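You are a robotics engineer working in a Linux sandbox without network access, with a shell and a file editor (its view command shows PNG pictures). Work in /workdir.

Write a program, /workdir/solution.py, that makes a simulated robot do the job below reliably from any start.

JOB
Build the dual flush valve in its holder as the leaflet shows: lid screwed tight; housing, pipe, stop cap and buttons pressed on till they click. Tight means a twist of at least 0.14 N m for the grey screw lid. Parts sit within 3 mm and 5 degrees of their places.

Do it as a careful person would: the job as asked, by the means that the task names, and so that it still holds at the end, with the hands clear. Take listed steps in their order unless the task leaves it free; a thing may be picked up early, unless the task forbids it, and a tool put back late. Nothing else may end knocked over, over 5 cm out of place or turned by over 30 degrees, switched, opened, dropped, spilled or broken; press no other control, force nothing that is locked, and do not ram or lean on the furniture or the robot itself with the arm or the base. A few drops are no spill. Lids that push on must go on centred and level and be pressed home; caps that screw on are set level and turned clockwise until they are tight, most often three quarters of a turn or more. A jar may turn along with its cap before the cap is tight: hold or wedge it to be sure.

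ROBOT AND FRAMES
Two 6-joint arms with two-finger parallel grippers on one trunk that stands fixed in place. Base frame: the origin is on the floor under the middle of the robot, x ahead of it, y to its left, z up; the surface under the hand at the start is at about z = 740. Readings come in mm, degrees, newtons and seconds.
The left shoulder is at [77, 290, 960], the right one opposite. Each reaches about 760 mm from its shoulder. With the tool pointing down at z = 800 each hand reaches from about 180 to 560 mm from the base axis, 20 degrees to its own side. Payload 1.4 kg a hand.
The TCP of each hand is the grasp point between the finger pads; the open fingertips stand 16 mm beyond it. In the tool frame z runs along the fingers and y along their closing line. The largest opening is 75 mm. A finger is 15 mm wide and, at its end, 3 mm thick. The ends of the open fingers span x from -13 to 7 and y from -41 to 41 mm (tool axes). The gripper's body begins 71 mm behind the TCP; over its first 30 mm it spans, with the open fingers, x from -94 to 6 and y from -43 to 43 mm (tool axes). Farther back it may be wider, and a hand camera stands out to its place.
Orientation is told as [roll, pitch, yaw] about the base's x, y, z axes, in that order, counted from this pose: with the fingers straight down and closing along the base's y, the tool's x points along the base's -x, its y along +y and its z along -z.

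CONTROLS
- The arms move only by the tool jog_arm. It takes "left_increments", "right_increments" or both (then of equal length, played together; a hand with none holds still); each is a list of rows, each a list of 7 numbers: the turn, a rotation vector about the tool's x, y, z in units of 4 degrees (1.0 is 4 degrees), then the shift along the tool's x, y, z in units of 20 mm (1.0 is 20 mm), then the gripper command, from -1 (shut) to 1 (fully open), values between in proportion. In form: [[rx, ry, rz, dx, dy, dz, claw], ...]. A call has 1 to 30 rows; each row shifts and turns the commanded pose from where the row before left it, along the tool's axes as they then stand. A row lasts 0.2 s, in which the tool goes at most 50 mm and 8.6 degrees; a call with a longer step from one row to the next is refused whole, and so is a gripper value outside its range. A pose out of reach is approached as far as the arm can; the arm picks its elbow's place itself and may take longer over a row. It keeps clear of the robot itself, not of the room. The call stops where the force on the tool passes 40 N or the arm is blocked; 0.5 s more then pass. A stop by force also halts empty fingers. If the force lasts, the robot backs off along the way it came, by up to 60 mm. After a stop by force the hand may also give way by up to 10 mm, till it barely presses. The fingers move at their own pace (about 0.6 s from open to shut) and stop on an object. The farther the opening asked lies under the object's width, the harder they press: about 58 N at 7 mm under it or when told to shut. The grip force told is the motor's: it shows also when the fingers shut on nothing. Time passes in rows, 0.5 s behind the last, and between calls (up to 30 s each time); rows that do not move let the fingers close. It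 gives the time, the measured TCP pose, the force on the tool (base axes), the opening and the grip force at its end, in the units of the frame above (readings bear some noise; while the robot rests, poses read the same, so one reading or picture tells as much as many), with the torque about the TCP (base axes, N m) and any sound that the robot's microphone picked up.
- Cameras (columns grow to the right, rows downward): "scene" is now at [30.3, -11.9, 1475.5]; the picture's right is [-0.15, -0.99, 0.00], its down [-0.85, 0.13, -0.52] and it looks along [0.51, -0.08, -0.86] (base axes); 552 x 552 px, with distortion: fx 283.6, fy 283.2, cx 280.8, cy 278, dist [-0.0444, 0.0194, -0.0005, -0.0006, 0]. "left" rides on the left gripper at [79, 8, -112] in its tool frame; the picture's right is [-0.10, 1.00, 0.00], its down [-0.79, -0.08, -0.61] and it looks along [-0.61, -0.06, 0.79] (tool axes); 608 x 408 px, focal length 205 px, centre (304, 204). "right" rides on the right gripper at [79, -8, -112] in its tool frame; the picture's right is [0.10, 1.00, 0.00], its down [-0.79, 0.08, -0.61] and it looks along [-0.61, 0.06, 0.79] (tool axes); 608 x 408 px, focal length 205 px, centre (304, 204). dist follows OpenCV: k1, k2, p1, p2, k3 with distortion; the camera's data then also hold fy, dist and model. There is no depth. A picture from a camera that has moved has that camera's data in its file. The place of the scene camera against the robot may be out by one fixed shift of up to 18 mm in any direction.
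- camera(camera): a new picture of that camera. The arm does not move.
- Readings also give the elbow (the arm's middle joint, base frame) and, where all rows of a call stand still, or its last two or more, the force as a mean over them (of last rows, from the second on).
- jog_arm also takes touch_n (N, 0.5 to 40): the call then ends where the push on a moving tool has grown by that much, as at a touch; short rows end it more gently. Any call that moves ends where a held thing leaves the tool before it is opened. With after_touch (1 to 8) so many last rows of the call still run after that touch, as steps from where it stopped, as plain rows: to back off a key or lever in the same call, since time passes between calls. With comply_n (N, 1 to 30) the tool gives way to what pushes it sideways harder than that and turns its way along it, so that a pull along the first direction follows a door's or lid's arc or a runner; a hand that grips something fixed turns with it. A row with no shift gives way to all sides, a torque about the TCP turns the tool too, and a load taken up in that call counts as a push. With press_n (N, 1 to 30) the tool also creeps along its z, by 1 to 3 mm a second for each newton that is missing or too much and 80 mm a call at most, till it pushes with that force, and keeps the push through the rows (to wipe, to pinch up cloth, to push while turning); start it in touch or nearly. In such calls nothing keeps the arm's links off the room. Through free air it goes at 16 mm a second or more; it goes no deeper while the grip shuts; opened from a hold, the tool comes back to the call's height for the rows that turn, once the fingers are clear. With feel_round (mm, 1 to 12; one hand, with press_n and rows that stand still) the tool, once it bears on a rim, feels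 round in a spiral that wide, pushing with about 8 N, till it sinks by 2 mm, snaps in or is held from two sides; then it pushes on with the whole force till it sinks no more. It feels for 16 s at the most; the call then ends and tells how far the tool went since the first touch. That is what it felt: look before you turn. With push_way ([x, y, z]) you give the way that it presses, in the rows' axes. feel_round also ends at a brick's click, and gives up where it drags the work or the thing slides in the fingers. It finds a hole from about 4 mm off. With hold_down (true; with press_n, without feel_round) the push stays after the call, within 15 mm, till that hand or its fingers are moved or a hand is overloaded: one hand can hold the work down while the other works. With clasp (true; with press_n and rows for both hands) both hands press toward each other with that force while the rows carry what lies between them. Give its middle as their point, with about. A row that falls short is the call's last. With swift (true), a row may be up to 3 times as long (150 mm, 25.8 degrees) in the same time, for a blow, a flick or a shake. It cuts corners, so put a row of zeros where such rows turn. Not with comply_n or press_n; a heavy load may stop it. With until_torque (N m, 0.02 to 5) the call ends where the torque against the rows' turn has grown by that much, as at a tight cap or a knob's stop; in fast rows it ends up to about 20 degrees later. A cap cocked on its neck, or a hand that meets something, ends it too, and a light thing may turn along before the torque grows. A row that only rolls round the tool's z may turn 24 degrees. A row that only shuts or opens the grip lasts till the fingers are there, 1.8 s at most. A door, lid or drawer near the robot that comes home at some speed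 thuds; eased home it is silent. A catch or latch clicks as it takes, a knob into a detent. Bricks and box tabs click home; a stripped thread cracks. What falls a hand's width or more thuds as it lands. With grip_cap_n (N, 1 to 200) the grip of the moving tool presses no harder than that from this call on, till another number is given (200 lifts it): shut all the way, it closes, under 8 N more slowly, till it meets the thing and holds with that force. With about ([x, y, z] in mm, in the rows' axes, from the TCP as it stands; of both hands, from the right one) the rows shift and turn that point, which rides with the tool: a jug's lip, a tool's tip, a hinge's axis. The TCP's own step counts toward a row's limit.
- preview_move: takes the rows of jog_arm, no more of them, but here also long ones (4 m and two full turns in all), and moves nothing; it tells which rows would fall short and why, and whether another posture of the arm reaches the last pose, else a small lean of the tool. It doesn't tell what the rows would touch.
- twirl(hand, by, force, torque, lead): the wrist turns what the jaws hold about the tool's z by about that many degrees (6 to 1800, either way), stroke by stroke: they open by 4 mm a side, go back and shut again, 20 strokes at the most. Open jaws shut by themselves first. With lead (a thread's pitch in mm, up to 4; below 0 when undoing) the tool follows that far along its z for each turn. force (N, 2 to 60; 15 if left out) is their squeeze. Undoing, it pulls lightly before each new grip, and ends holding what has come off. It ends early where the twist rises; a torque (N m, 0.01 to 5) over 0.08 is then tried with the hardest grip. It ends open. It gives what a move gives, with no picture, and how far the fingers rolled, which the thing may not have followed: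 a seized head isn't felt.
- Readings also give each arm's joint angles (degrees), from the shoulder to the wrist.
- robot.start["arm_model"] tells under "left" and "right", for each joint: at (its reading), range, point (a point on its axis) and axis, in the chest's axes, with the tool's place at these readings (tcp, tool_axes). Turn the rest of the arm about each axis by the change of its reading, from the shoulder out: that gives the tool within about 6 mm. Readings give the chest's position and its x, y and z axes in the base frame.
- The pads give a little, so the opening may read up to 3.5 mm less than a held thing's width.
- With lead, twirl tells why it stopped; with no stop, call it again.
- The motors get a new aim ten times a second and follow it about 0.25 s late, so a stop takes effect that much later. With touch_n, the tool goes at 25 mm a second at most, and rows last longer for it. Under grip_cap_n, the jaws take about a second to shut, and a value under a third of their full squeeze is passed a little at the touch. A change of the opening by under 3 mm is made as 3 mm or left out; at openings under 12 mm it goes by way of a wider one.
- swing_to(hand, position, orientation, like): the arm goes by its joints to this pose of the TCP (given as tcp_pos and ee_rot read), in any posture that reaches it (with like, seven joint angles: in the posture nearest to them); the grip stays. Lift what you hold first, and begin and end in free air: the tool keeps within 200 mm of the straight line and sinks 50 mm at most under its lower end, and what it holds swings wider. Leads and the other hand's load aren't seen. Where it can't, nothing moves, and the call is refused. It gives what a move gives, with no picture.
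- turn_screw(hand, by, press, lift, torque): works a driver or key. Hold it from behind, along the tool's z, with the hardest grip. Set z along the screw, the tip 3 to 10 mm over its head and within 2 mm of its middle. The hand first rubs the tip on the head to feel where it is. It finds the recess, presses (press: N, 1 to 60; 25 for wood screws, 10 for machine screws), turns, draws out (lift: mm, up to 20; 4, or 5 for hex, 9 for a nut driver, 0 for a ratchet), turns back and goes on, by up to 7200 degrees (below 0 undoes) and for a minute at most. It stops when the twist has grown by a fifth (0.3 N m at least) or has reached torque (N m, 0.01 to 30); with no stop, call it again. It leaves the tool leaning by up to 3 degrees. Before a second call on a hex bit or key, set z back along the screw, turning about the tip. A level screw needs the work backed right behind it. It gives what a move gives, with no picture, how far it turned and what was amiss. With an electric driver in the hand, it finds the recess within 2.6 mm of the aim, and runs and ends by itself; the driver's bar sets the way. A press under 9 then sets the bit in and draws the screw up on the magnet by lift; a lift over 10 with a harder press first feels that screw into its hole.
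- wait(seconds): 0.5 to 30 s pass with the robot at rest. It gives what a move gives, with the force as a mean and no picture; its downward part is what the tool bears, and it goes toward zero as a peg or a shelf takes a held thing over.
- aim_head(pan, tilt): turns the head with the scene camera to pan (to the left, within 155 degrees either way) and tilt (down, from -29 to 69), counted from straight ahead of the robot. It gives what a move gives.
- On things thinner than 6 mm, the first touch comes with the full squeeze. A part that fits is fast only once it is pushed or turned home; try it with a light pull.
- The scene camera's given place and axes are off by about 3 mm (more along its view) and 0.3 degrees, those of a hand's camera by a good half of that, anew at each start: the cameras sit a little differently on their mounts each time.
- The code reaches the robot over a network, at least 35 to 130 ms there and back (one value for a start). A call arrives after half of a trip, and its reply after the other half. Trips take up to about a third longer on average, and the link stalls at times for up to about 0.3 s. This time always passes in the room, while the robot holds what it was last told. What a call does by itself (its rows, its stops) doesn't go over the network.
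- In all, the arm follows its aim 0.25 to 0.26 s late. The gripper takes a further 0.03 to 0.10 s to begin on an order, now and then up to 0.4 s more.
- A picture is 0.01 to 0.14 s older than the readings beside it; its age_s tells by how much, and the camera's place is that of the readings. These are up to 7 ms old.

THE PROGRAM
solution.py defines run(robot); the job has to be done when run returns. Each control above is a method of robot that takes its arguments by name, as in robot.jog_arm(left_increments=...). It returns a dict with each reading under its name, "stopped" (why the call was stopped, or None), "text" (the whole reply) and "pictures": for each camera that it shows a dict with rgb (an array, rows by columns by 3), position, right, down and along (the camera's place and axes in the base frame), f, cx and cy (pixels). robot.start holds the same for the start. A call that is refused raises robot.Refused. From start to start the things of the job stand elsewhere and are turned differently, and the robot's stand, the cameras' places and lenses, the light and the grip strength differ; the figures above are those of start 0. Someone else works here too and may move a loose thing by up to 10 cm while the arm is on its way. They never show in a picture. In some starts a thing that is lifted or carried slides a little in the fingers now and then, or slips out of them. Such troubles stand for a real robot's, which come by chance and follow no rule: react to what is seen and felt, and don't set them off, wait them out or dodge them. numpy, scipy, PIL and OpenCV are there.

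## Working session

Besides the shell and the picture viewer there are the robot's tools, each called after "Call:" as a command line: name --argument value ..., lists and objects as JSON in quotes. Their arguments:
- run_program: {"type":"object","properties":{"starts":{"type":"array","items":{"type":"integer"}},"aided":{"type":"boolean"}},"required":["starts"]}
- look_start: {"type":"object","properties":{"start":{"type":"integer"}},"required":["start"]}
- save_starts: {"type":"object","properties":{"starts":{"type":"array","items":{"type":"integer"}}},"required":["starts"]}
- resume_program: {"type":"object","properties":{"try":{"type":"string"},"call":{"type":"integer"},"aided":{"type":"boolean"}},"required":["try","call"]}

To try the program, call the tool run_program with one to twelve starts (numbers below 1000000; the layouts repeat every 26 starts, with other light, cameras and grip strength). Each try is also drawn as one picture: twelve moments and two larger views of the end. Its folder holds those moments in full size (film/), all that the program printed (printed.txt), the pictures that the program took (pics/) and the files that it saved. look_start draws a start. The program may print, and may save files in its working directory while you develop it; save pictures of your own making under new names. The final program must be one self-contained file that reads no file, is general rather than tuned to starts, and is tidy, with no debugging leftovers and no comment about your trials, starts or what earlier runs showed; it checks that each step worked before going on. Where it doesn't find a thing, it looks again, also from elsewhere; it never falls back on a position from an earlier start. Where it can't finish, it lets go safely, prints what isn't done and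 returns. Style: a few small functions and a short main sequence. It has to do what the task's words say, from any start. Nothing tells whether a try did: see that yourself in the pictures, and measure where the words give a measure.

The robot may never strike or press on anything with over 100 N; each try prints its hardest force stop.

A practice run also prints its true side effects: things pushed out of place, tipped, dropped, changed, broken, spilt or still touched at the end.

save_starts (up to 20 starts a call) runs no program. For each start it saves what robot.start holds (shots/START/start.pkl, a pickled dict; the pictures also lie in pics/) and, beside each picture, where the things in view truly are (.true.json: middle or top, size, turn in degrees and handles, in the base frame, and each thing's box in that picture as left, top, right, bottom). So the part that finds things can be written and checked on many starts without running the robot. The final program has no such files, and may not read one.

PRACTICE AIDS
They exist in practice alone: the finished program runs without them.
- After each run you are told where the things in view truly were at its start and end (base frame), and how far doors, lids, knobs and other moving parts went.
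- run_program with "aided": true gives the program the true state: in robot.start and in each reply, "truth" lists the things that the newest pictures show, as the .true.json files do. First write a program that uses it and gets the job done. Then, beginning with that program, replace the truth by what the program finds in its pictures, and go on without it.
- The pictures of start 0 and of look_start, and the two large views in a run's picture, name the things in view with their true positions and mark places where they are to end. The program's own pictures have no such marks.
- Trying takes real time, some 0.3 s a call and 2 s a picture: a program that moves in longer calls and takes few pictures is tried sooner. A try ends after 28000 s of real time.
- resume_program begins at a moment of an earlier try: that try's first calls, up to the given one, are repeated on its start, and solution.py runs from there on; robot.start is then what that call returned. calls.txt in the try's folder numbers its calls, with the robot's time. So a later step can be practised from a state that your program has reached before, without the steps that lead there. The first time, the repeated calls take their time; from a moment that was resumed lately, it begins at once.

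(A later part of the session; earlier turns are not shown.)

View /workdir/v/a.png

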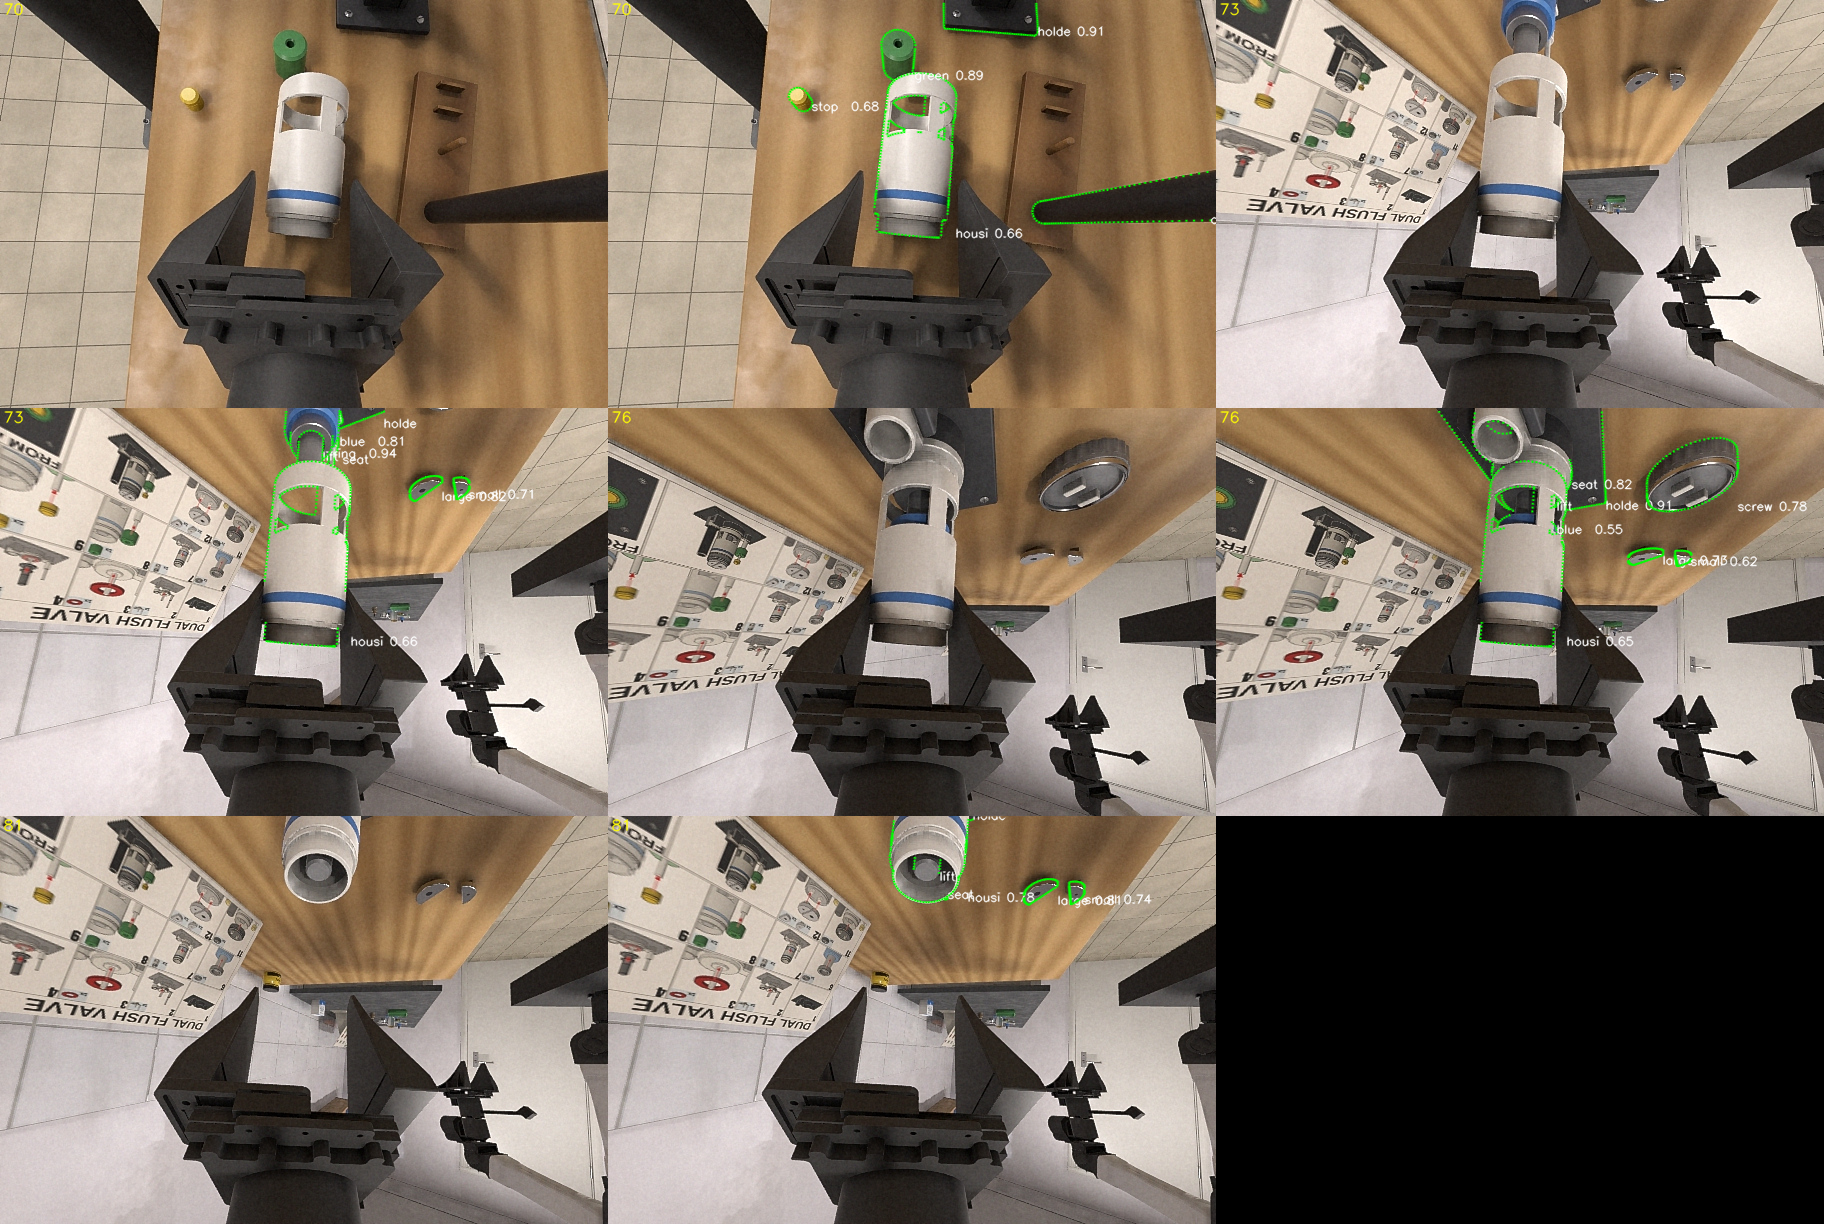

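```bash
cd /workdir && ls && wc -l src/*.py && cat src/j_handling.py
```

```text
build.py
dev
lay.py
mont.py
pics
runs
shots
solution.py
src
start0
v
valve.py
  272 src/a_geometry.py
   72 src/b_parts.py
  104 src/c_kinematics.py
  118 src/d_filter.py
  188 src/e_arm.py
  196 src/f_vision.py
  232 src/g_world.py
  179 src/h_paths.py
  153 src/i_plans.py
  325 src/j_handling.py
  121 src/k_job.py
 1960 total
# ---------------------------------------------------------------- picking up and setting down

def glance(world, arm, body):
    """Looks at the part, allowing for how it may have moved. Returns its score."""
    if body.arm or not world.is_over_home(body, body.T):
        doubt = SLID if body.arm else PUSHED
    else:
        doubt = None if body.clicked or body.part.colour == 'chrome' else STUCK  # chrome's edges don't tell its height
    return world.look(arm, doubts={body: doubt})[body]


def watch(world, arm, body):
    """Looks, and makes sure that the part is about where it is believed to be."""
    if body.arm and abs(arm.gap - arm.load_gap) > 4:
        raise Trouble(f'the {body.part.name} has slipped from the fingers')
    score = glance(world, arm, body)
    if score is not None and score < (0.3 if body.arm else SEEN):
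        if not body.arm:
            body.forget()
        raise Trouble(f'the {body.part.name} is not where it was')


def offset(world, body):
    """Where the part's foot is from its place."""
    return body.T[:3, 3] - world.home(body.part)[:3, 3]


def is_in(world, body):
    """Whether the part has entered its last tight fit."""
    part = body.part
    deep = offset(world, body)[2] < max(part.snug - 3.3, part.release[0] + 1.9) and tilt_of(body.T) < 12
    return body.clicked or deep and world.is_over_home(body, body.T, 4.5 if part.base is LID else 9)


def headroom(world, body):
    """How far the part has to be lifted to come free."""
    return max(36, body.part.entry + 16 - offset(world, body)[2]) if world.is_over_home(body, body.T) else 36


def reach_for(world, body, grasp):
    """Comes down on the part from above, correcting the aim by the hand's camera."""
    arm = grasp.arm

    def aim():
        before = body.T
        watch(world, arm, body)
        moved = twist(inv(before @ grasp.T) @ body.T @ grasp.T)
        if length(moved[:3]) > 15 or length(moved[3:]) > 25:
            raise Trouble(f'the {body.part.name} lies differently')
        return body.T @ grasp.T

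    arm.opening = min(grasp.width + 16, WIDEST)
    travel(world, arm, arm.joints_for(lifted(body.T @ grasp.T, grasp.rise)))
    body.loosen([0.1, 0.1, 2, 1.5, 1.5, 0.1])
    T = aim()
    arm.follow(arm.joints_for(lifted(T, np.linspace(grasp.rise, 34, int(grasp.rise / 12)))), rest=0)
    arm.settle(lifted(T, 18), PAD, (2.5, 3))
    arm.settle(aim(), PAD, (1.5, 1))
    T = aim()
    if not arm.is_at(T, PAD, (3, 2)):
        arm.settle(T, PAD, (1.5, 1))


def grip(world, body, grasp):
    arm = grasp.arm
    reach_for(world, body, grasp)
    if sits(world, body):
        raise Trouble(f'the {body.part.name} has settled by itself')
    arm.fingers(0, body.part.squeeze)
    if not (-12 if body.part is WASHER else -5) < arm.gap - grasp.width < 2.5:
        arm.fingers(grasp.width + 16)
        arm.resume()
        body.forget()
        raise Trouble(f'the fingers missed the {body.part.name}')
    body.last_rest = body.T
    body.hand_to(arm)
    arm.load, arm.load_gap, arm.heard = body, arm.gap, ''
    body.loosen([2, 1, 3, 0.25, 3, 0.25])
    pads = at(*apply(grasp.T, PAD), heading(grasp.T[:3, 1]) - 90)
    world.kalman.expect(body.own() @ Frame(pads, 0), inv(grasp.T) @ pads, [0.6, 99, 99, 99, 0.4, 99])


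def lift(world, body):
    """Lifts the part clear. One that slides far down in the fingers is put back."""
    arm, held = body.arm, body.local
    arm.slide(at(z=headroom(world, body)) @ arm.tool, rest=2)
    body.loosen([0.7, 1, 0.7, 0.1, 0.1, 0.7])
    watch(world, arm, body)
    if (apply(arm.tool, PAD) - apply(body.T @ inv(held), PAD))[2] > 11:
        arm.slide(at(z=body.last_rest[2, 3] - body.T[2, 3]) @ arm.tool, 4)
        let_go(arm, arm.gap + 14)
        body.put(body.last_rest, [0.3, 0.3, 3, 2, 2, 0.4])
        raise Trouble(f'the {body.part.name} has slid in the fingers')


def carry(world, body, T):
    travel(world, body.arm, body.arm.joints_for(T @ inv(body.local)))
    body.loosen([0.5, 1, 0.5, 0.1, 0.1, 1.2])


def let_go(arm, opening):
    """Opens the fingers. The robot may change the commanded pose as they open, so it is set anew."""
    arm.load.hand_to(None)
    arm.load = None
    arm.fingers(opening)
    arm.resume()


def set_down(world, body, rest):
    arm, held = body.arm, body.local
    carry(world, body, at(z=36) @ rest)
    glance(world, arm, body)
    if length(twist(inv(held) @ body.local)[:2]) > 12:
        raise Trouble(f'the {body.part.name} has turned in the fingers')
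    tip = apply(body.local, body.shape.middle)
    arm.settle(at(z=6) @ rest @ inv(body.local), tip, (3, 2))
    arm.land(at(z=-2.5) @ rest @ inv(body.local), tip)
    let_go(arm, arm.gap + 14)
    body.put(at(*(body.centre - apply(rest, body.shape.middle))[:2]) @ rest, [0.3, 0.3, 3, 2, 2, 0.4])
    arm.slide(lifted(arm.tool, 36), rest=2)


def fetch(world, body):
    """Picks the part up, setting it down and taking it anew until it is held in a way that can bring it home."""
    for _ in range(5):
        grasp, rest = plan(world, body)
        grip(world, body, grasp)
        if is_in(world, body):
            return
        lift(world, body)
        if rest is None:
            return
        set_down(world, body, rest)
    raise Trouble(f'the {body.part.name} could not be turned the right way')


def put_aside(world, body):
    """Sets a held part down on the table, upright or else as it lay."""
    arm, ways = body.arm, [resting(body.part, 0)] + ([body.last_rest] if tilt_of(body.last_rest) > 75 else [])
    rests = np.vstack([free_rests(world, body, T) for T in ways])
    costs = strain(arm, at(z=2) @ rests @ inv(body.local), arm.gap + 14, 36, Room(world)) + tilt_of(rests) / 30
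    if np.isinf(costs.min(initial=np.inf)):
        raise Trouble(f'there is no room to set the {body.part.name} down')
    set_down(world, body, rests[costs.argmin()])


def back_off(world):
    """Lifts the hands clear of the work and sets down what they still hold. A part that is in its fit stays there."""
    for arm in world.arms:
        body = arm.load
        arm.fingers(*((0, body.part.squeeze) if body else (max(arm.opening, arm.gap + 10),)))
        lost = body and abs(arm.gap - arm.load_gap) > 4
        if lost or body and is_in(world, body):
            let_go(arm, arm.load_gap + 10)
        if lost:
            body.forget()
        if arm.tool[2, 3] < TABLE + 200:
            arm.slide(at(z=headroom(world, body)) @ arm.tool if arm.load else lifted(arm.tool, 36), rest=2)
        if arm.load:
            put_aside(world, body)


# ---------------------------------------------------------------- fitting a part

HOVER = 2.5  # mm over the fit at which the aim is checked
SEARCH = [(0, 0), (0, 0), (0.8, 0), (-0.8, 0), (0, 0.7), (0, -0.7), (1.6, 0), (-1.6, 0)]  # aims across the fingers


def press(arm, T, tip, force):
    """Pushes straight down at T, with the force rising and falling again."""
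    q, push = arm.joints_for(T), arm.thrust(-force * UP, tip)
    rising = np.r_[np.linspace(0, 1, int(force / 2.5) + 2), 1, 1][:, None]
    falling = np.linspace(0.7, 0, len(rising) // 3 + 1)[:, None]
    arm.follow([q] * len(rising), push=rising * push)
    arm.send(q + arm.sag + falling * (arm.aim - q - arm.sag), rest=1)


def wiggle(arm, T, tip, force, sway):
    """Pushes down at T while pushing sideways, round and round, and twisting to and fro."""
    count = np.arange(26)
    swell = np.interp(count, [0, 18, 23, 25], [0.2, 1, 1, 0])
    forces = stack(sway * swell * np.cos(count), sway * swell * np.sin(count), -force * np.minimum(count / 3, 1))
    path = turned(T, 3 * swell * np.sin(0.7 * count), apply(T, tip))
    arm.follow(arm.joints_for(path), push=arm.thrust(forces, tip))


def nearest_yaw(world, body):
    """Of the ways in which the part may be turned at its place, the nearest to how it is turned now."""
    yaws = home_yaws(body.part)
    return yaws[np.argmax((world.home(body.part) @ at(yaw=yaws))[:, :3, 0] @ body.T[:3, 0])]


def sits(world, body):
    """Whether the part has clicked, or is seen at its place: the lid on its thread, the washer flat on its boss."""
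    part, (x, y, z) = body.part, offset(world, body)
    if part.clicks or not is_in(world, body):
        return body.clicked
    if part is WASHER:
        return z + 22 * RAD * tilt_of(inv(world.home(part)) @ body.T) < 2
    return np.hypot(x, y) < 3 and z < 2.7 + part.release[0]


class Fitting:
    """Brings a held part to its place, turned in the way that suits the arm best."""

    def __init__(self, world, body):
        self.world, self.body, self.part, self.arm = world, body, body.part, body.arm
        self.choose(np.array([nearest_yaw(world, body)]) if is_in(world, body) else home_yaws(self.part))

    def choose(self, yaws):
        tools = self.world.home(self.part) @ at(yaw=yaws) @ inv(self.body.local)
        costs, heights = mounting(self.world, self.arm, self.part, tools, self.arm.gap)
        if np.isinf(costs.min()):
            raise Trouble(f'the {self.part.name} is badly held')
        self.yaw, self.release = yaws[costs.argmin()], heights[costs.argmin()]

    def place(self, z):
        return at(z=z) @ self.world.home(self.part) @ at(yaw=self.yaw)

    def over(self, z, aside=np.zeros(3)):
        """The tool's pose with the part this high over its place, and the part's foot in the tool's frame."""
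        return at(*aside) @ self.place(z) @ inv(self.body.local), self.body.local[:3, 3]

    def watch(self):
        held = self.body.local
        watch(self.world, self.arm, self.body)
        if length(twist(inv(held) @ self.body.local)[:2]) > 6:
            self.choose(np.array([self.yaw]))

    def approach(self):
        """Carries the part to just over its last tight fit."""
        part, arm = self.part, self.arm
        carry(self.world, self.body, self.place(part.entry + 22))
        if part is not SEAT:
            self.world.bodies[part.base].loosen([0.3, 0.3, 3 if part.base is LID else 0.7, 0.2, 0.2, 0.1])
        self.watch()
        if part.entry > part.snug:
            arm.settle(*self.over(part.entry + 6), (2, 3))
            self.watch()
            arm.slide(self.over(part.snug + 16)[0], 5)
        arm.settle(*self.over(part.snug + 7), (2, 2))
        self.watch()

    def hover(self, aside):
        """Comes to rest just over the fit, at a spot from which the shoulder alone lowers the part into it."""
        way = self.arm.rates(self.body.local[:3, 3])[:, 1]
        way = way / way[2]
        for slack in (0.4, 0.5, 0.6):
            self.arm.settle(*self.over(self.part.snug, aside + HOVER * way), (0.3, 1.2), way)
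            self.watch()
            if self.arm.is_at(*self.over(self.part.snug, aside + HOVER * way), (slack, 2), way):
                break

    def has_entered(self):
        """A part that seems to have stopped well over the rim rests on it, and is farther from the camera."""
        world, body = self.world, self.body
        glance(world, self.arm, body)
        high, sight = offset(world, body)[2] - self.part.snug, unit(body.centre - self.arm.camera().T[:3, 3])
        if 2 < high < 7 and sight[2] < -0.5 and not body.clicked:
            body.move(at(*sight * (high - 0.5) / -sight[2]) @ body.T, [0, 0, 0, 0.3, 0, 0.3])
        return is_in(world, body)

    def enter(self):
        """Aims by the camera and lowers the part into its fit; where it catches, tries spots round about."""
        arm, snug = self.arm, self.part.snug
        for attempt, (x, y) in enumerate(SEARCH):
            self.hover(arm.pads[:3, :2] @ (x, y))
            arm.dip(self.body.local[:3, 3], offset(self.world, self.body)[2] - snug + 6.5)
            arm.slide(self.over(snug - 9)[0], 3)
            if self.has_entered():
                return
            if attempt % 2:
                wiggle(arm, *self.over(snug - 3), 2, 1 + attempt / 2)
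                if self.has_entered():
                    return
        raise Trouble(f'the {self.part.name} does not go on')

    def drive(self):
        """Slides the part on as far as the fingers can go with it, presses it home and lets go."""
        arm, z = self.arm, self.release
        arm.slide(self.over(z - 1)[0], 4)
        if offset(self.world, self.body)[2] > z + (4 if self.part.clicks else 2.5):
            wiggle(arm, *self.over(z), 3, 2)
        if self.part.clicks:
            for force in (26, 32, 36):
                if not self.body.clicked:
                    press(arm, *self.over(0), force)
        elif z == self.part.release[0]:
            press(arm, *self.over(z), 5)
        let_go(arm, arm.gap + 10)

    def leave(self):
        """Backs off, and looks at the part from near and from farther away."""
        world, body, arm = self.world, self.body, self.arm
        body.put(self.place(self.release * (self.part is LID)), [2.5, 2.5, 2, 0.7, 0.7, 2])
        near = glance(world, arm, body)
        arm.slide(at(z=self.part.entry + 22 - self.release) @ arm.tool, rest=2)
        scores = [score for score in (near, glance(world, arm, body)) if score is not None]
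        if not body.clicked and ('thud' in arm.heard or max(scores, default=1) < SEEN):
            body.forget()
            raise Trouble(f'the {self.part.name} is not seen at its place')


class WasherFitting(Fitting):
    """The washer is not round in the grip. Laid off centre on its boss it tips, and then a finger pushes it on."""

    def enter(self):
        """Its hole is wide of the post."""

    def drive(self):
        """Fingers that stop wide of the washer have met the seat under it, and go again a little higher."""
        arm, across = self.arm, self.arm.pads[:3, 1]
        arm.settle(*self.over(self.release, 3 * across), (0.7, 0.8))
        T, tip = self.over(0, -1.5 * across)
        T = at(z=self.place(0)[2, 3] - apply(T, FINGERTIP)[:, 2].min()) @ T
        let_go(arm, 62)
        for height in (1.9, 3.1, 4.3):
            arm.settle(at(z=height) @ T, tip, (0.7, 0.5))
            with suppress(Trouble):  # the call ends where the washer drops flat between the fingers
                arm.fingers(43, 2)
            pushed = arm.gap < 46
            arm.fingers(60)
            arm.resume()
            if pushed:
                break
```

```bash
cd /workdir && cat src/g_world.py
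```

```text
# ---------------------------------------------------------------- finding and following the parts

SEEN, FOUND = 0.45, 0.65  # least scores of a fit that confirms a part's pose, and of one that finds it anew
GRID = stack(*np.meshgrid(np.arange(100.0, 900, 5), np.arange(-750.0, 750, 5), indexing='ij'), TABLE)

# How far a part may have moved unseen: degrees about x, y, z, then mm along them.
PUSHED = [0.1, 0.1, 8, 7, 7, 0.1]  # on the table
TIPPED = [10, 10, 8, 4, 4, 4]      # as it fell
SLID = [1, 8, 1, 3, 0.2, 5]        # in the fingers
SUNK = [1, 3, 1, 1, 0.2, 4]        # in the fingers, along its own length
STUCK = [3, 3, 2, 1, 1, 14]        # on its way home
SCREWED = [1, 1, 60, 1, 1, 4]      # on its thread

# Tilt and roll at which a part rests on its side, or leans on something.
LYING = {SEAT: [(112.6, -77.6), (112.6, 77.6)], TUBE: [(97, 0)], HOUSING: [(90, 0), (90, 30), (90, 60)],
         PIPE: [(90, 0), (78, 0), (66, 0)], **dict.fromkeys((BLUE, GREEN, CAP), [(90, 0)])}


def resting(part, tilt, roll=0.0, height=0.0):
    """The part's pose on the table at this tilt, with its middle over the origin."""
    T = pitched(tilt) @ at(yaw=roll)
    middle = apply(T, part.shape.middle) if tilt % 180 else np.zeros(3)
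    lowest = apply(T, part.shape.rows[:, :3])[:, 2].min() - 0.4 if tilt else 0
    return at(-middle[0], -middle[1], TABLE + height - lowest) @ T


def likely_poses(part, dropped):
    """The ways in which the part may stand or lie: as it is laid out, and also as it may fall."""
    heights = {{WASHER: 16, PIPE: 8}.get(part, 0)} | ({0} if dropped else set())
    standing = [resting(part, 0, yaw, z) for yaw in range(0, max(part.symmetry, 1), 15) for z in heights]
    lying = LYING.get(part, []) if dropped or part in (HOUSING, TUBE) else []
    return standing + [at(yaw=yaw) @ resting(part, *way) for way in lying for yaw in range(0, 360, 15)]


def lookalikes(body):
    """Other poses in which a resting part may look much the same: turned about its axis or end for end."""
    ends = [body.T, turned(body.T, 180, body.centre)] if body.part.symmetry else []
    rolls = {HOUSING: np.arange(0, 90, 22.5), LID: range(0, 180, 30)}.get(body.part, (0,))
    return [T @ at(yaw=roll) for T in ends for roll in rolls][1:]


def swung(body):
    """Poses of a held part that has swung far round between the pads."""
    pads = body.arm.pads
    return pads @ pitched(np.r_[-60:0:15, 15:61:15]) @ inv(pads) @ body.T


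class World:
    """The two arms and all that is believed about the things on the table."""

    def __init__(self, robot):
        self.robot, self.kalman = robot, Filter()
        self.arms = [Arm(robot, self.kalman, name) for name in ('left', 'right')]
        self.bodies = {part: Body(self.kalman, part) for part in [HOLDER] + STEPS}
        self.bare = np.zeros(GRID.shape[:2], np.float32)
        self.peg_board = np.zeros((0, 3))
        self.holder_way = np.zeros(3)
        for arm in self.arms:
            self.align_camera(arm, Picture(robot.start['pictures'][arm.name], arm))
        gripper_depth.cache_clear()

    def align_camera(self, arm, picture):
        """Finds from the fingers' outline how the camera sits on its mount."""
        picture.depth[:], frame = 1e4, arm.mount.own().inverse()
        fit = picture.fit(Part('fingers', 'black', FingerOutline(arm.gap), 360), frame.T, self.kalman.spread(frame), ())
        if fit and fit.score > SEEN:
            self.kalman.update(frame, fit.info, fit.pull)

    def known(self):
        return sorted((body for body in self.bodies.values() if body.known), key=lambda body: -body.shape.reach)

    def others(self, but, camera):
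        """What may hide something from the camera, with its pose in the camera's frame."""
        shapes = [(other.shape, other.T) for other in self.known() if other not in but] + [(TRUNK, np.eye(4))]
        return [(shape, inv(camera) @ T) for shape, T in shapes]

    def shoot(self, arm):
        arm.refresh()
        return Picture(self.robot.camera(camera=arm.name)['pictures'][arm.name], arm)

    def fit(self, arm, picture, body, T, doubt=(0,) * 6):
        """Fits a known body from the guess T, with this doubt on top of the filter's own."""
        camera = arm.camera()
        cov = self.kalman.spread(camera.inverse() @ body.frame()) + body.roughness + body.noise(T, doubt)
        return picture.fit(body.part, inv(camera.T) @ T, cov, self.others([body], camera.T))

    def reconsider(self, arm, picture, body, doubt):
        """Moves the body to another pose if the picture clearly favours that."""
        def score_after(score, guesses, doubt, gain):
            fits = [self.fit(arm, picture, body, T, doubt) for T in guesses if score + gain < 1]
            best = max(filter(None, fits), key=lambda fit: fit.score, default=None)
            if not best or best.score < max(FOUND - 0.1, score + gain):
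                return score
            body.move(arm.camera().T @ best.T, doubt)
            return best.score

        fit = self.fit(arm, picture, body, body.T)
        score = fit.score if fit else 0
        if doubt is not SLID or fit and score < FOUND:
            score = score_after(score, [body.T], doubt, 0.15)
        if doubt is SLID and fit:
            score = score_after(score, at(z=-np.arange(10, 0.3 * body.shape.high[2], 10)) @ body.T, SUNK, 0.08)
        edge_on = angle_between(arm.camera().T[:3, 3] - body.centre, UP) > 68 and body.shape.high[2] < 30
        if doubt is PUSHED and not edge_on:
            score_after(score, lookalikes(body), doubt, 0.06)
        if doubt is SLID and fit and score < SEEN:
            score_after(score, swung(body), doubt, 0.2)

    def track(self, arm, picture, body, doubt):
        """Follows a known body. Returns its score, or None if it is out of view or, like the held washer, deformed."""
        if length(body.centre - arm.camera().T[:3, 3]) > 300 + 8 * body.shape.reach or body.arm and body.part is WASHER:
            return None
        if doubt:
            self.reconsider(arm, picture, body, doubt)
        fit = self.fit(arm, picture, body, body.T)
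        if fit and fit.score > SEEN:
            frame = arm.camera().inverse() @ body.frame()
            sight = apply(frame.T, body.shape.middle)
            blur = (1.2 if body.arm or body.part.colour == 'chrome' else 0.3) / picture.focal / body.shape.size
            depth = np.r_[0, 0, 0, sight @ frame.T[:3, :3]] * length(sight) * blur
            self.kalman.update(frame, fit.info, fit.pull, body.roughness + np.outer(depth, depth))
        return fit and fit.score

    def candidates(self, picture, camera, body, poses):
        """The few poses on the table that best suit the colours: the part's own inside, the table's all round.

        Pixels that show another, surely known part count as table."""
        part, found, view = body.part, [], inv(camera)
        where = GRID[length(GRID - camera[:3, 3]) < 380 + 6 * body.shape.reach]
        sure = [other for other in self.known() if other is not body and (other.mounted or other.score > 0.75)]
        taken = picture.cover((other.shape, view @ other.T) for other in sure)
        tint = picture.tint(part.colour) * (picture.depth > 1e3) * (1 - 0.7 * taken)
        wood = np.max([picture.tint('wood'), 0.5 * (picture.depth < 1e3), 0.7 * taken], axis=0).astype(np.float32)
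        for T in poses:
            inside = apply(T, picture.coloured(part, T)[:48])
            spots = where - [0, 0, TABLE]
            for count in (3, 10):
                chance = sample(tint, picture.project(apply(view, spots[:, None] + inside[:count]))).mean(1)
                spots = spots[chance > 0.45]
            if not len(spots):
                continue
            ways = at(yaw=np.arange(0, 360, 22.5))[:, :3, 0]
            around = inside[(inside @ ways.T).argmax(0)] + 9 * ways
            clear = sample(wood, picture.project(apply(view, spots[:, None] + around))).mean(1)
            score = sample(tint, picture.project(apply(view, spots[:, None] + inside))).mean(1) + 0.7 * clear
            score[(part.colour == 'chrome') & (clear < 0.5)] = 0
            found += [(score[i], at(*spots[i]) @ T) for i in np.argsort(-score)[:12]]
        best = []
        for score, T in sorted(found, key=lambda item: -item[0]):
            marks = apply(T, part.shape.cloud[:12])
            if score > 0.9 and all(length(marks - other).mean() > 4 + 0.15 * part.shape.reach for other, _ in best):
                best.append((marks, T))
            if len(best) == 6:
                break
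        return [T for _, T in best]

    def rivals(self, body, T):
        """The bodies that this one would overlap at T."""
        cloud = apply(T, body.shape.cloud[:150])
        return [other for other in self.known() if other is not body
                and length(other.centre - cloud.mean(0)) < other.shape.reach + body.shape.reach
                and (other.shape.distance(apply(inv(other.T), cloud)) < 1).mean() > 0.1]

    def find(self, arm, picture, body, guesses, least, slack=(0,) * 6):
        """Fits the part from each guess, and takes the best fit if it proves more than `least`."""
        camera = arm.camera()
        doubt = np.sqrt(np.diag(self.kalman.spread(camera)))
        best = (least, None, None)
        for T in guesses:
            rivals = [] if self.is_over_home(body, T) else self.rivals(body, T)
            sight = apply(T, body.shape.middle) - camera.T[:3, 3]
            ray = np.r_[0, 0, 0, sight @ T[:3, :3] / sight[2] * min(doubt[3:].max(), 3 + 5 * doubt[:3].max())]
            cov = body.noise(T, np.hypot(slack, [0.7 * doubt[:3].max()] * 2 + [7, 4, 4, 1])) + np.outer(ray, ray)
            cov[2, 2] += 100 * (body.part is HOUSING)
            fit = picture.fit(body.part, inv(camera.T) @ T, cov, self.others([body] + rivals, camera.T))
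            if not fit or body.part.colour == 'chrome' and angle_between(inv(fit.T)[:3, 3], UP) > 66:
                continue  # edge on, chrome looks like any straight edge
            if fit.proof > max([best[0]] + [other.score + 0.05 + other.mounted for other in rivals]):
                best = (fit.proof, fit, T, rivals)
        if best[1] is None:
            return False
        body.score, fit, T, rivals = best
        for other in rivals:
            other.forget()
        body.put(T, np.hypot(slack, [0.3, 0.3, 10, 50, 50, 0.4]))
        self.kalman.cov[body.slots, body.slots][2, 2] += 200 * (body.part is HOUSING)
        self.kalman.update(camera.inverse() @ body.frame(), fit.info, fit.pull, 0.05 * np.eye(6))
        return True

    def home(self, part):
        return self.bodies[part.base].T @ part.place

    def is_over_home(self, body, T, within=12):
        ready = body.part.base and self.bodies[body.part.base].mounted
        return ready and length((T - self.home(body.part))[:2, 3]) < within

    def search(self, arm, picture, body):
        """Searches the picture for a part. One that was lost may also lie askew, or hang on its way home.

        Every third attempt takes it to lie askew. Buttons are not sought on the lid, whose rim looks like one."""
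        part, lost, least = body.part, body.lost_at is not None, max(FOUND, body.score + 0.03)
        guesses = self.candidates(picture, arm.camera().T, body, likely_poses(part, lost))
        if not (lost and body.attempt % 3 == 2) and self.find(arm, picture, body, guesses, least):
            self.find(arm, picture, body, lookalikes(body), body.score)
        elif lost and not body.known:
            if self.is_over_home(body, body.lost_at, 60) and part.base is not LID:
                guesses += list(at(z=np.arange(0, part.entry + 6, 8)) @ self.home(part))
            self.find(arm, picture, body, guesses, least, TIPPED)

    def orient_holder(self, arm, picture, holder):
        """The holder looks much the same end for end, so the evidence of all pictures is summed."""
        fits = [self.fit(arm, picture, holder, holder.T @ at(yaw=yaw)) for yaw in (0, 180)]
        if all(fits):
            self.holder_way += (fits[0].score - fits[1].score) * holder.T[:3, 0]
        if self.holder_way @ holder.T[:3, 0] < 0:
            holder.move(holder.T @ at(yaw=180), np.zeros(6))

    def map_table(self, arm, picture):
        points = apply(inv(arm.camera().T), GRID)
        near = picture.in_view(points) & (length(points) < 550)
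        self.bare = np.maximum(self.bare, near * sample(picture.tint('wood', 2), picture.project(points)))

    def look(self, arm, seek=(), doubts=None):
        """Takes a picture, follows what is known and searches for the bodies in `seek`. Returns the scores."""
        picture = self.shoot(arm)
        scores = {body: self.track(arm, picture, body, (doubts or {}).get(body)) for body in self.known()}
        for body in seek:
            self.search(arm, picture, body)
        if self.bodies[HOLDER].known and not self.bodies[HOLDER].mounted:
            self.orient_holder(arm, picture, self.bodies[HOLDER])
        self.map_table(arm, picture)
        return scores
```

```bash
cd /workdir && cat src/k_job.py; cat /tmp/y.py
```

```text
# ---------------------------------------------------------------- the lid

TIGHT = 0.17   # N m beyond what the arm's own friction reads
THREAD = 720   # degrees that the lid takes to run down
STROKE_GAP = 70


def plan_stroke(world, body):
    """The arm, its pose on the lid at which a long clockwise stroke begins, and the stroke's angle."""
    poses, costs = grasps(LID)
    room = Room(world, body)
    costs = np.array([strain(arm, world.home(LID) @ poses[0], STROKE_GAP, 36, room) for arm in world.arms]) + costs
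    worst = np.maximum.accumulate([np.roll(costs, count, axis=1) for count in range(8)])
    total = worst[1:] + (20 / np.arange(1, 8)).reshape(-1, 1, 1, 1)
    if np.isinf(total.min()):
        raise Trouble('no arm can turn the lid')
    count, arm, yaw, tilt = np.unravel_index(total.argmin(), total.shape)
    return world.arms[arm], poses[0, yaw, tilt], 15 * (count + 1)


def turn(arm, path, limit, push=0):
    """Goes along the path, 15 degrees at a time, until the twist passes the limit. Returns the twists read."""
    twists = []
    for piece in np.reshape(path[1:], (-1, 2, 6)):
        arm.follow(piece, push=push)
        twists.append(arm.torque)
        if arm.torque > limit:
            break
    return twists


def stroke(arm, path, limit, squeeze):
    """Grips the lid, turns it, lets go and comes back. Returns the twists read."""
    arm.fingers(0, squeeze)
    if abs(arm.gap - LID.grips[0].width) > 3:
        raise Trouble('the fingers missed the lid')
    twists = turn(arm, path, limit, arm.thrust(-2 * UP, PAD))
    arm.fingers(STROKE_GAP)
    arm.resume()
    arm.follow(path[2 * len(twists) - 1::-1])
    return twists


def tighten(world, body):
    """Screws the lid on until it resists three times running. The grip is light: the pads slide, no thread strips."""
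    arm, grasp, sweep = plan_stroke(world, body)
    arm.opening = STROKE_GAP
    travel(world, arm, arm.joints_for(at(z=36) @ world.home(LID) @ grasp))
    world.look(arm, doubts={body: SCREWED})
    start = world.home(LID) @ grasp
    arm.settle(start, PAD)
    path = arm.joints_for(turned(start, np.arange(0, -sweep - 1, -7.5), world.home(LID)[:3, 3]))
    limit, twists = np.median(turn(arm, path, np.inf)) + TIGHT, []
    arm.follow(path[-2::-1])
    while np.count_nonzero(np.greater(twists[-3:], limit)) < 3:
        if 15 * len(twists) > 1.5 * THREAD:
            raise Trouble('the lid does not get tight')
        twists += stroke(arm, path, limit, 16 + max(0, 15 * len(twists) - THREAD - 45) / 15)
    arm.slide(at(z=36) @ arm.tool, rest=2)
    body.put(world.home(LID), [0.5, 0.5, 4, 0.5, 0.5, 2])
    world.look(arm, doubts={body: SCREWED})
    if length(offset(world, body)) > 2.7:
        raise Trouble('the lid does not sit right')


# ---------------------------------------------------------------- the job

def mount(world, body):
    part = body.part
    if not sits(world, body):
        fetch(world, body)
        fitting = (WasherFitting if part is WASHER else Fitting)(world, body)
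        if not is_in(world, body):
            fitting.approach()
            fitting.enter()
        fitting.drive()
        fitting.leave()
    if not sits(world, body):
        raise Trouble(f'the {part.name} does not ' + ('click' if part.clicks else 'sit right'))
    body.move(body.T @ at(yaw=-nearest_yaw(world, body)), np.zeros(6))
    place = at(z=part.release[0] * (part is LID)) @ part.place
    on_base = world.bodies[part.base].frame().inverse() @ body.frame()
    world.kalman.expect(on_base, place, [0.4, 0.4, 0.7, 0.4, 0.4, 0.3])
    body.mounted = True


def do_step(world, body):
    """Mounts one part, beginning anew after any trouble."""
    for attempt in range(12):
        body.attempt = attempt
        try:
            if attempt:
                back_off(world)
            if not locate(world, body):
                break
            if not body.mounted:
                mount(world, body)
            if body.part is LID:
                tighten(world, body)
            return
        except Trouble as trouble:
            print(f'Trying again: {trouble}.')
            body.bad_views += [arm.camera().T[:3, 3] for arm in world.arms]
    raise Trouble(f'the {body.part.name} ' + ('could not be mounted' if body.known else 'was not found'))


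def run(robot):
    world, to_do = World(robot), list(STEPS)
    try:
        survey(world)
        while to_do:
            do_step(world, world.bodies[to_do[0]])
            to_do.pop(0)
    except (Trouble, robot.Refused) as trouble:
        print(f'Stopped: {trouble}.')
        with suppress(Trouble, robot.Refused):
            back_off(world)
    for arm in world.arms:
        with suppress(Trouble, robot.Refused):
            park(world, arm)
    print('Not done: ' + ', '.join(part.name for part in to_do) if to_do else 'The valve is built.')
import sys; sys.path.insert(0,'/workdir/dev'); sys.path.insert(0,'/workdir'); sys.path.insert(0,'/tmp')
from f import *
run=sys.argv[1]
for i in range(int(sys.argv[2]),int(sys.argv[3])+1):
    w,l,a,pic=setup(run,i,'housing'); b=w.bodies[HOUSING]
    if not b.known: continue
    cam=a.camera().T; row=[]
    for yaw in (-12,-9,-6,-3,0,3,6,9,12):
        T=b.T@at(yaw=yaw); f=pic.fit(HOUSING,inv(cam)@T,np.diag(np.square([.3,.3,.2,.4,.4,.4])),w.others([b],cam)); row.append(f and round(f.score*100))
    f=pic.fit(HOUSING,inv(cam)@b.T,np.diag(np.square([.3,.3,8,.4,.4,.4])),w.others([b],cam))
    print(i,row,'free',round(twist(inv(b.T)@cam@f.T)[2],1),'sigma',round(f.info[2,2]**-.5,2),'belief',round(heading(b.T[:3,0])),l['truth']['housing']['yaw'])
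```

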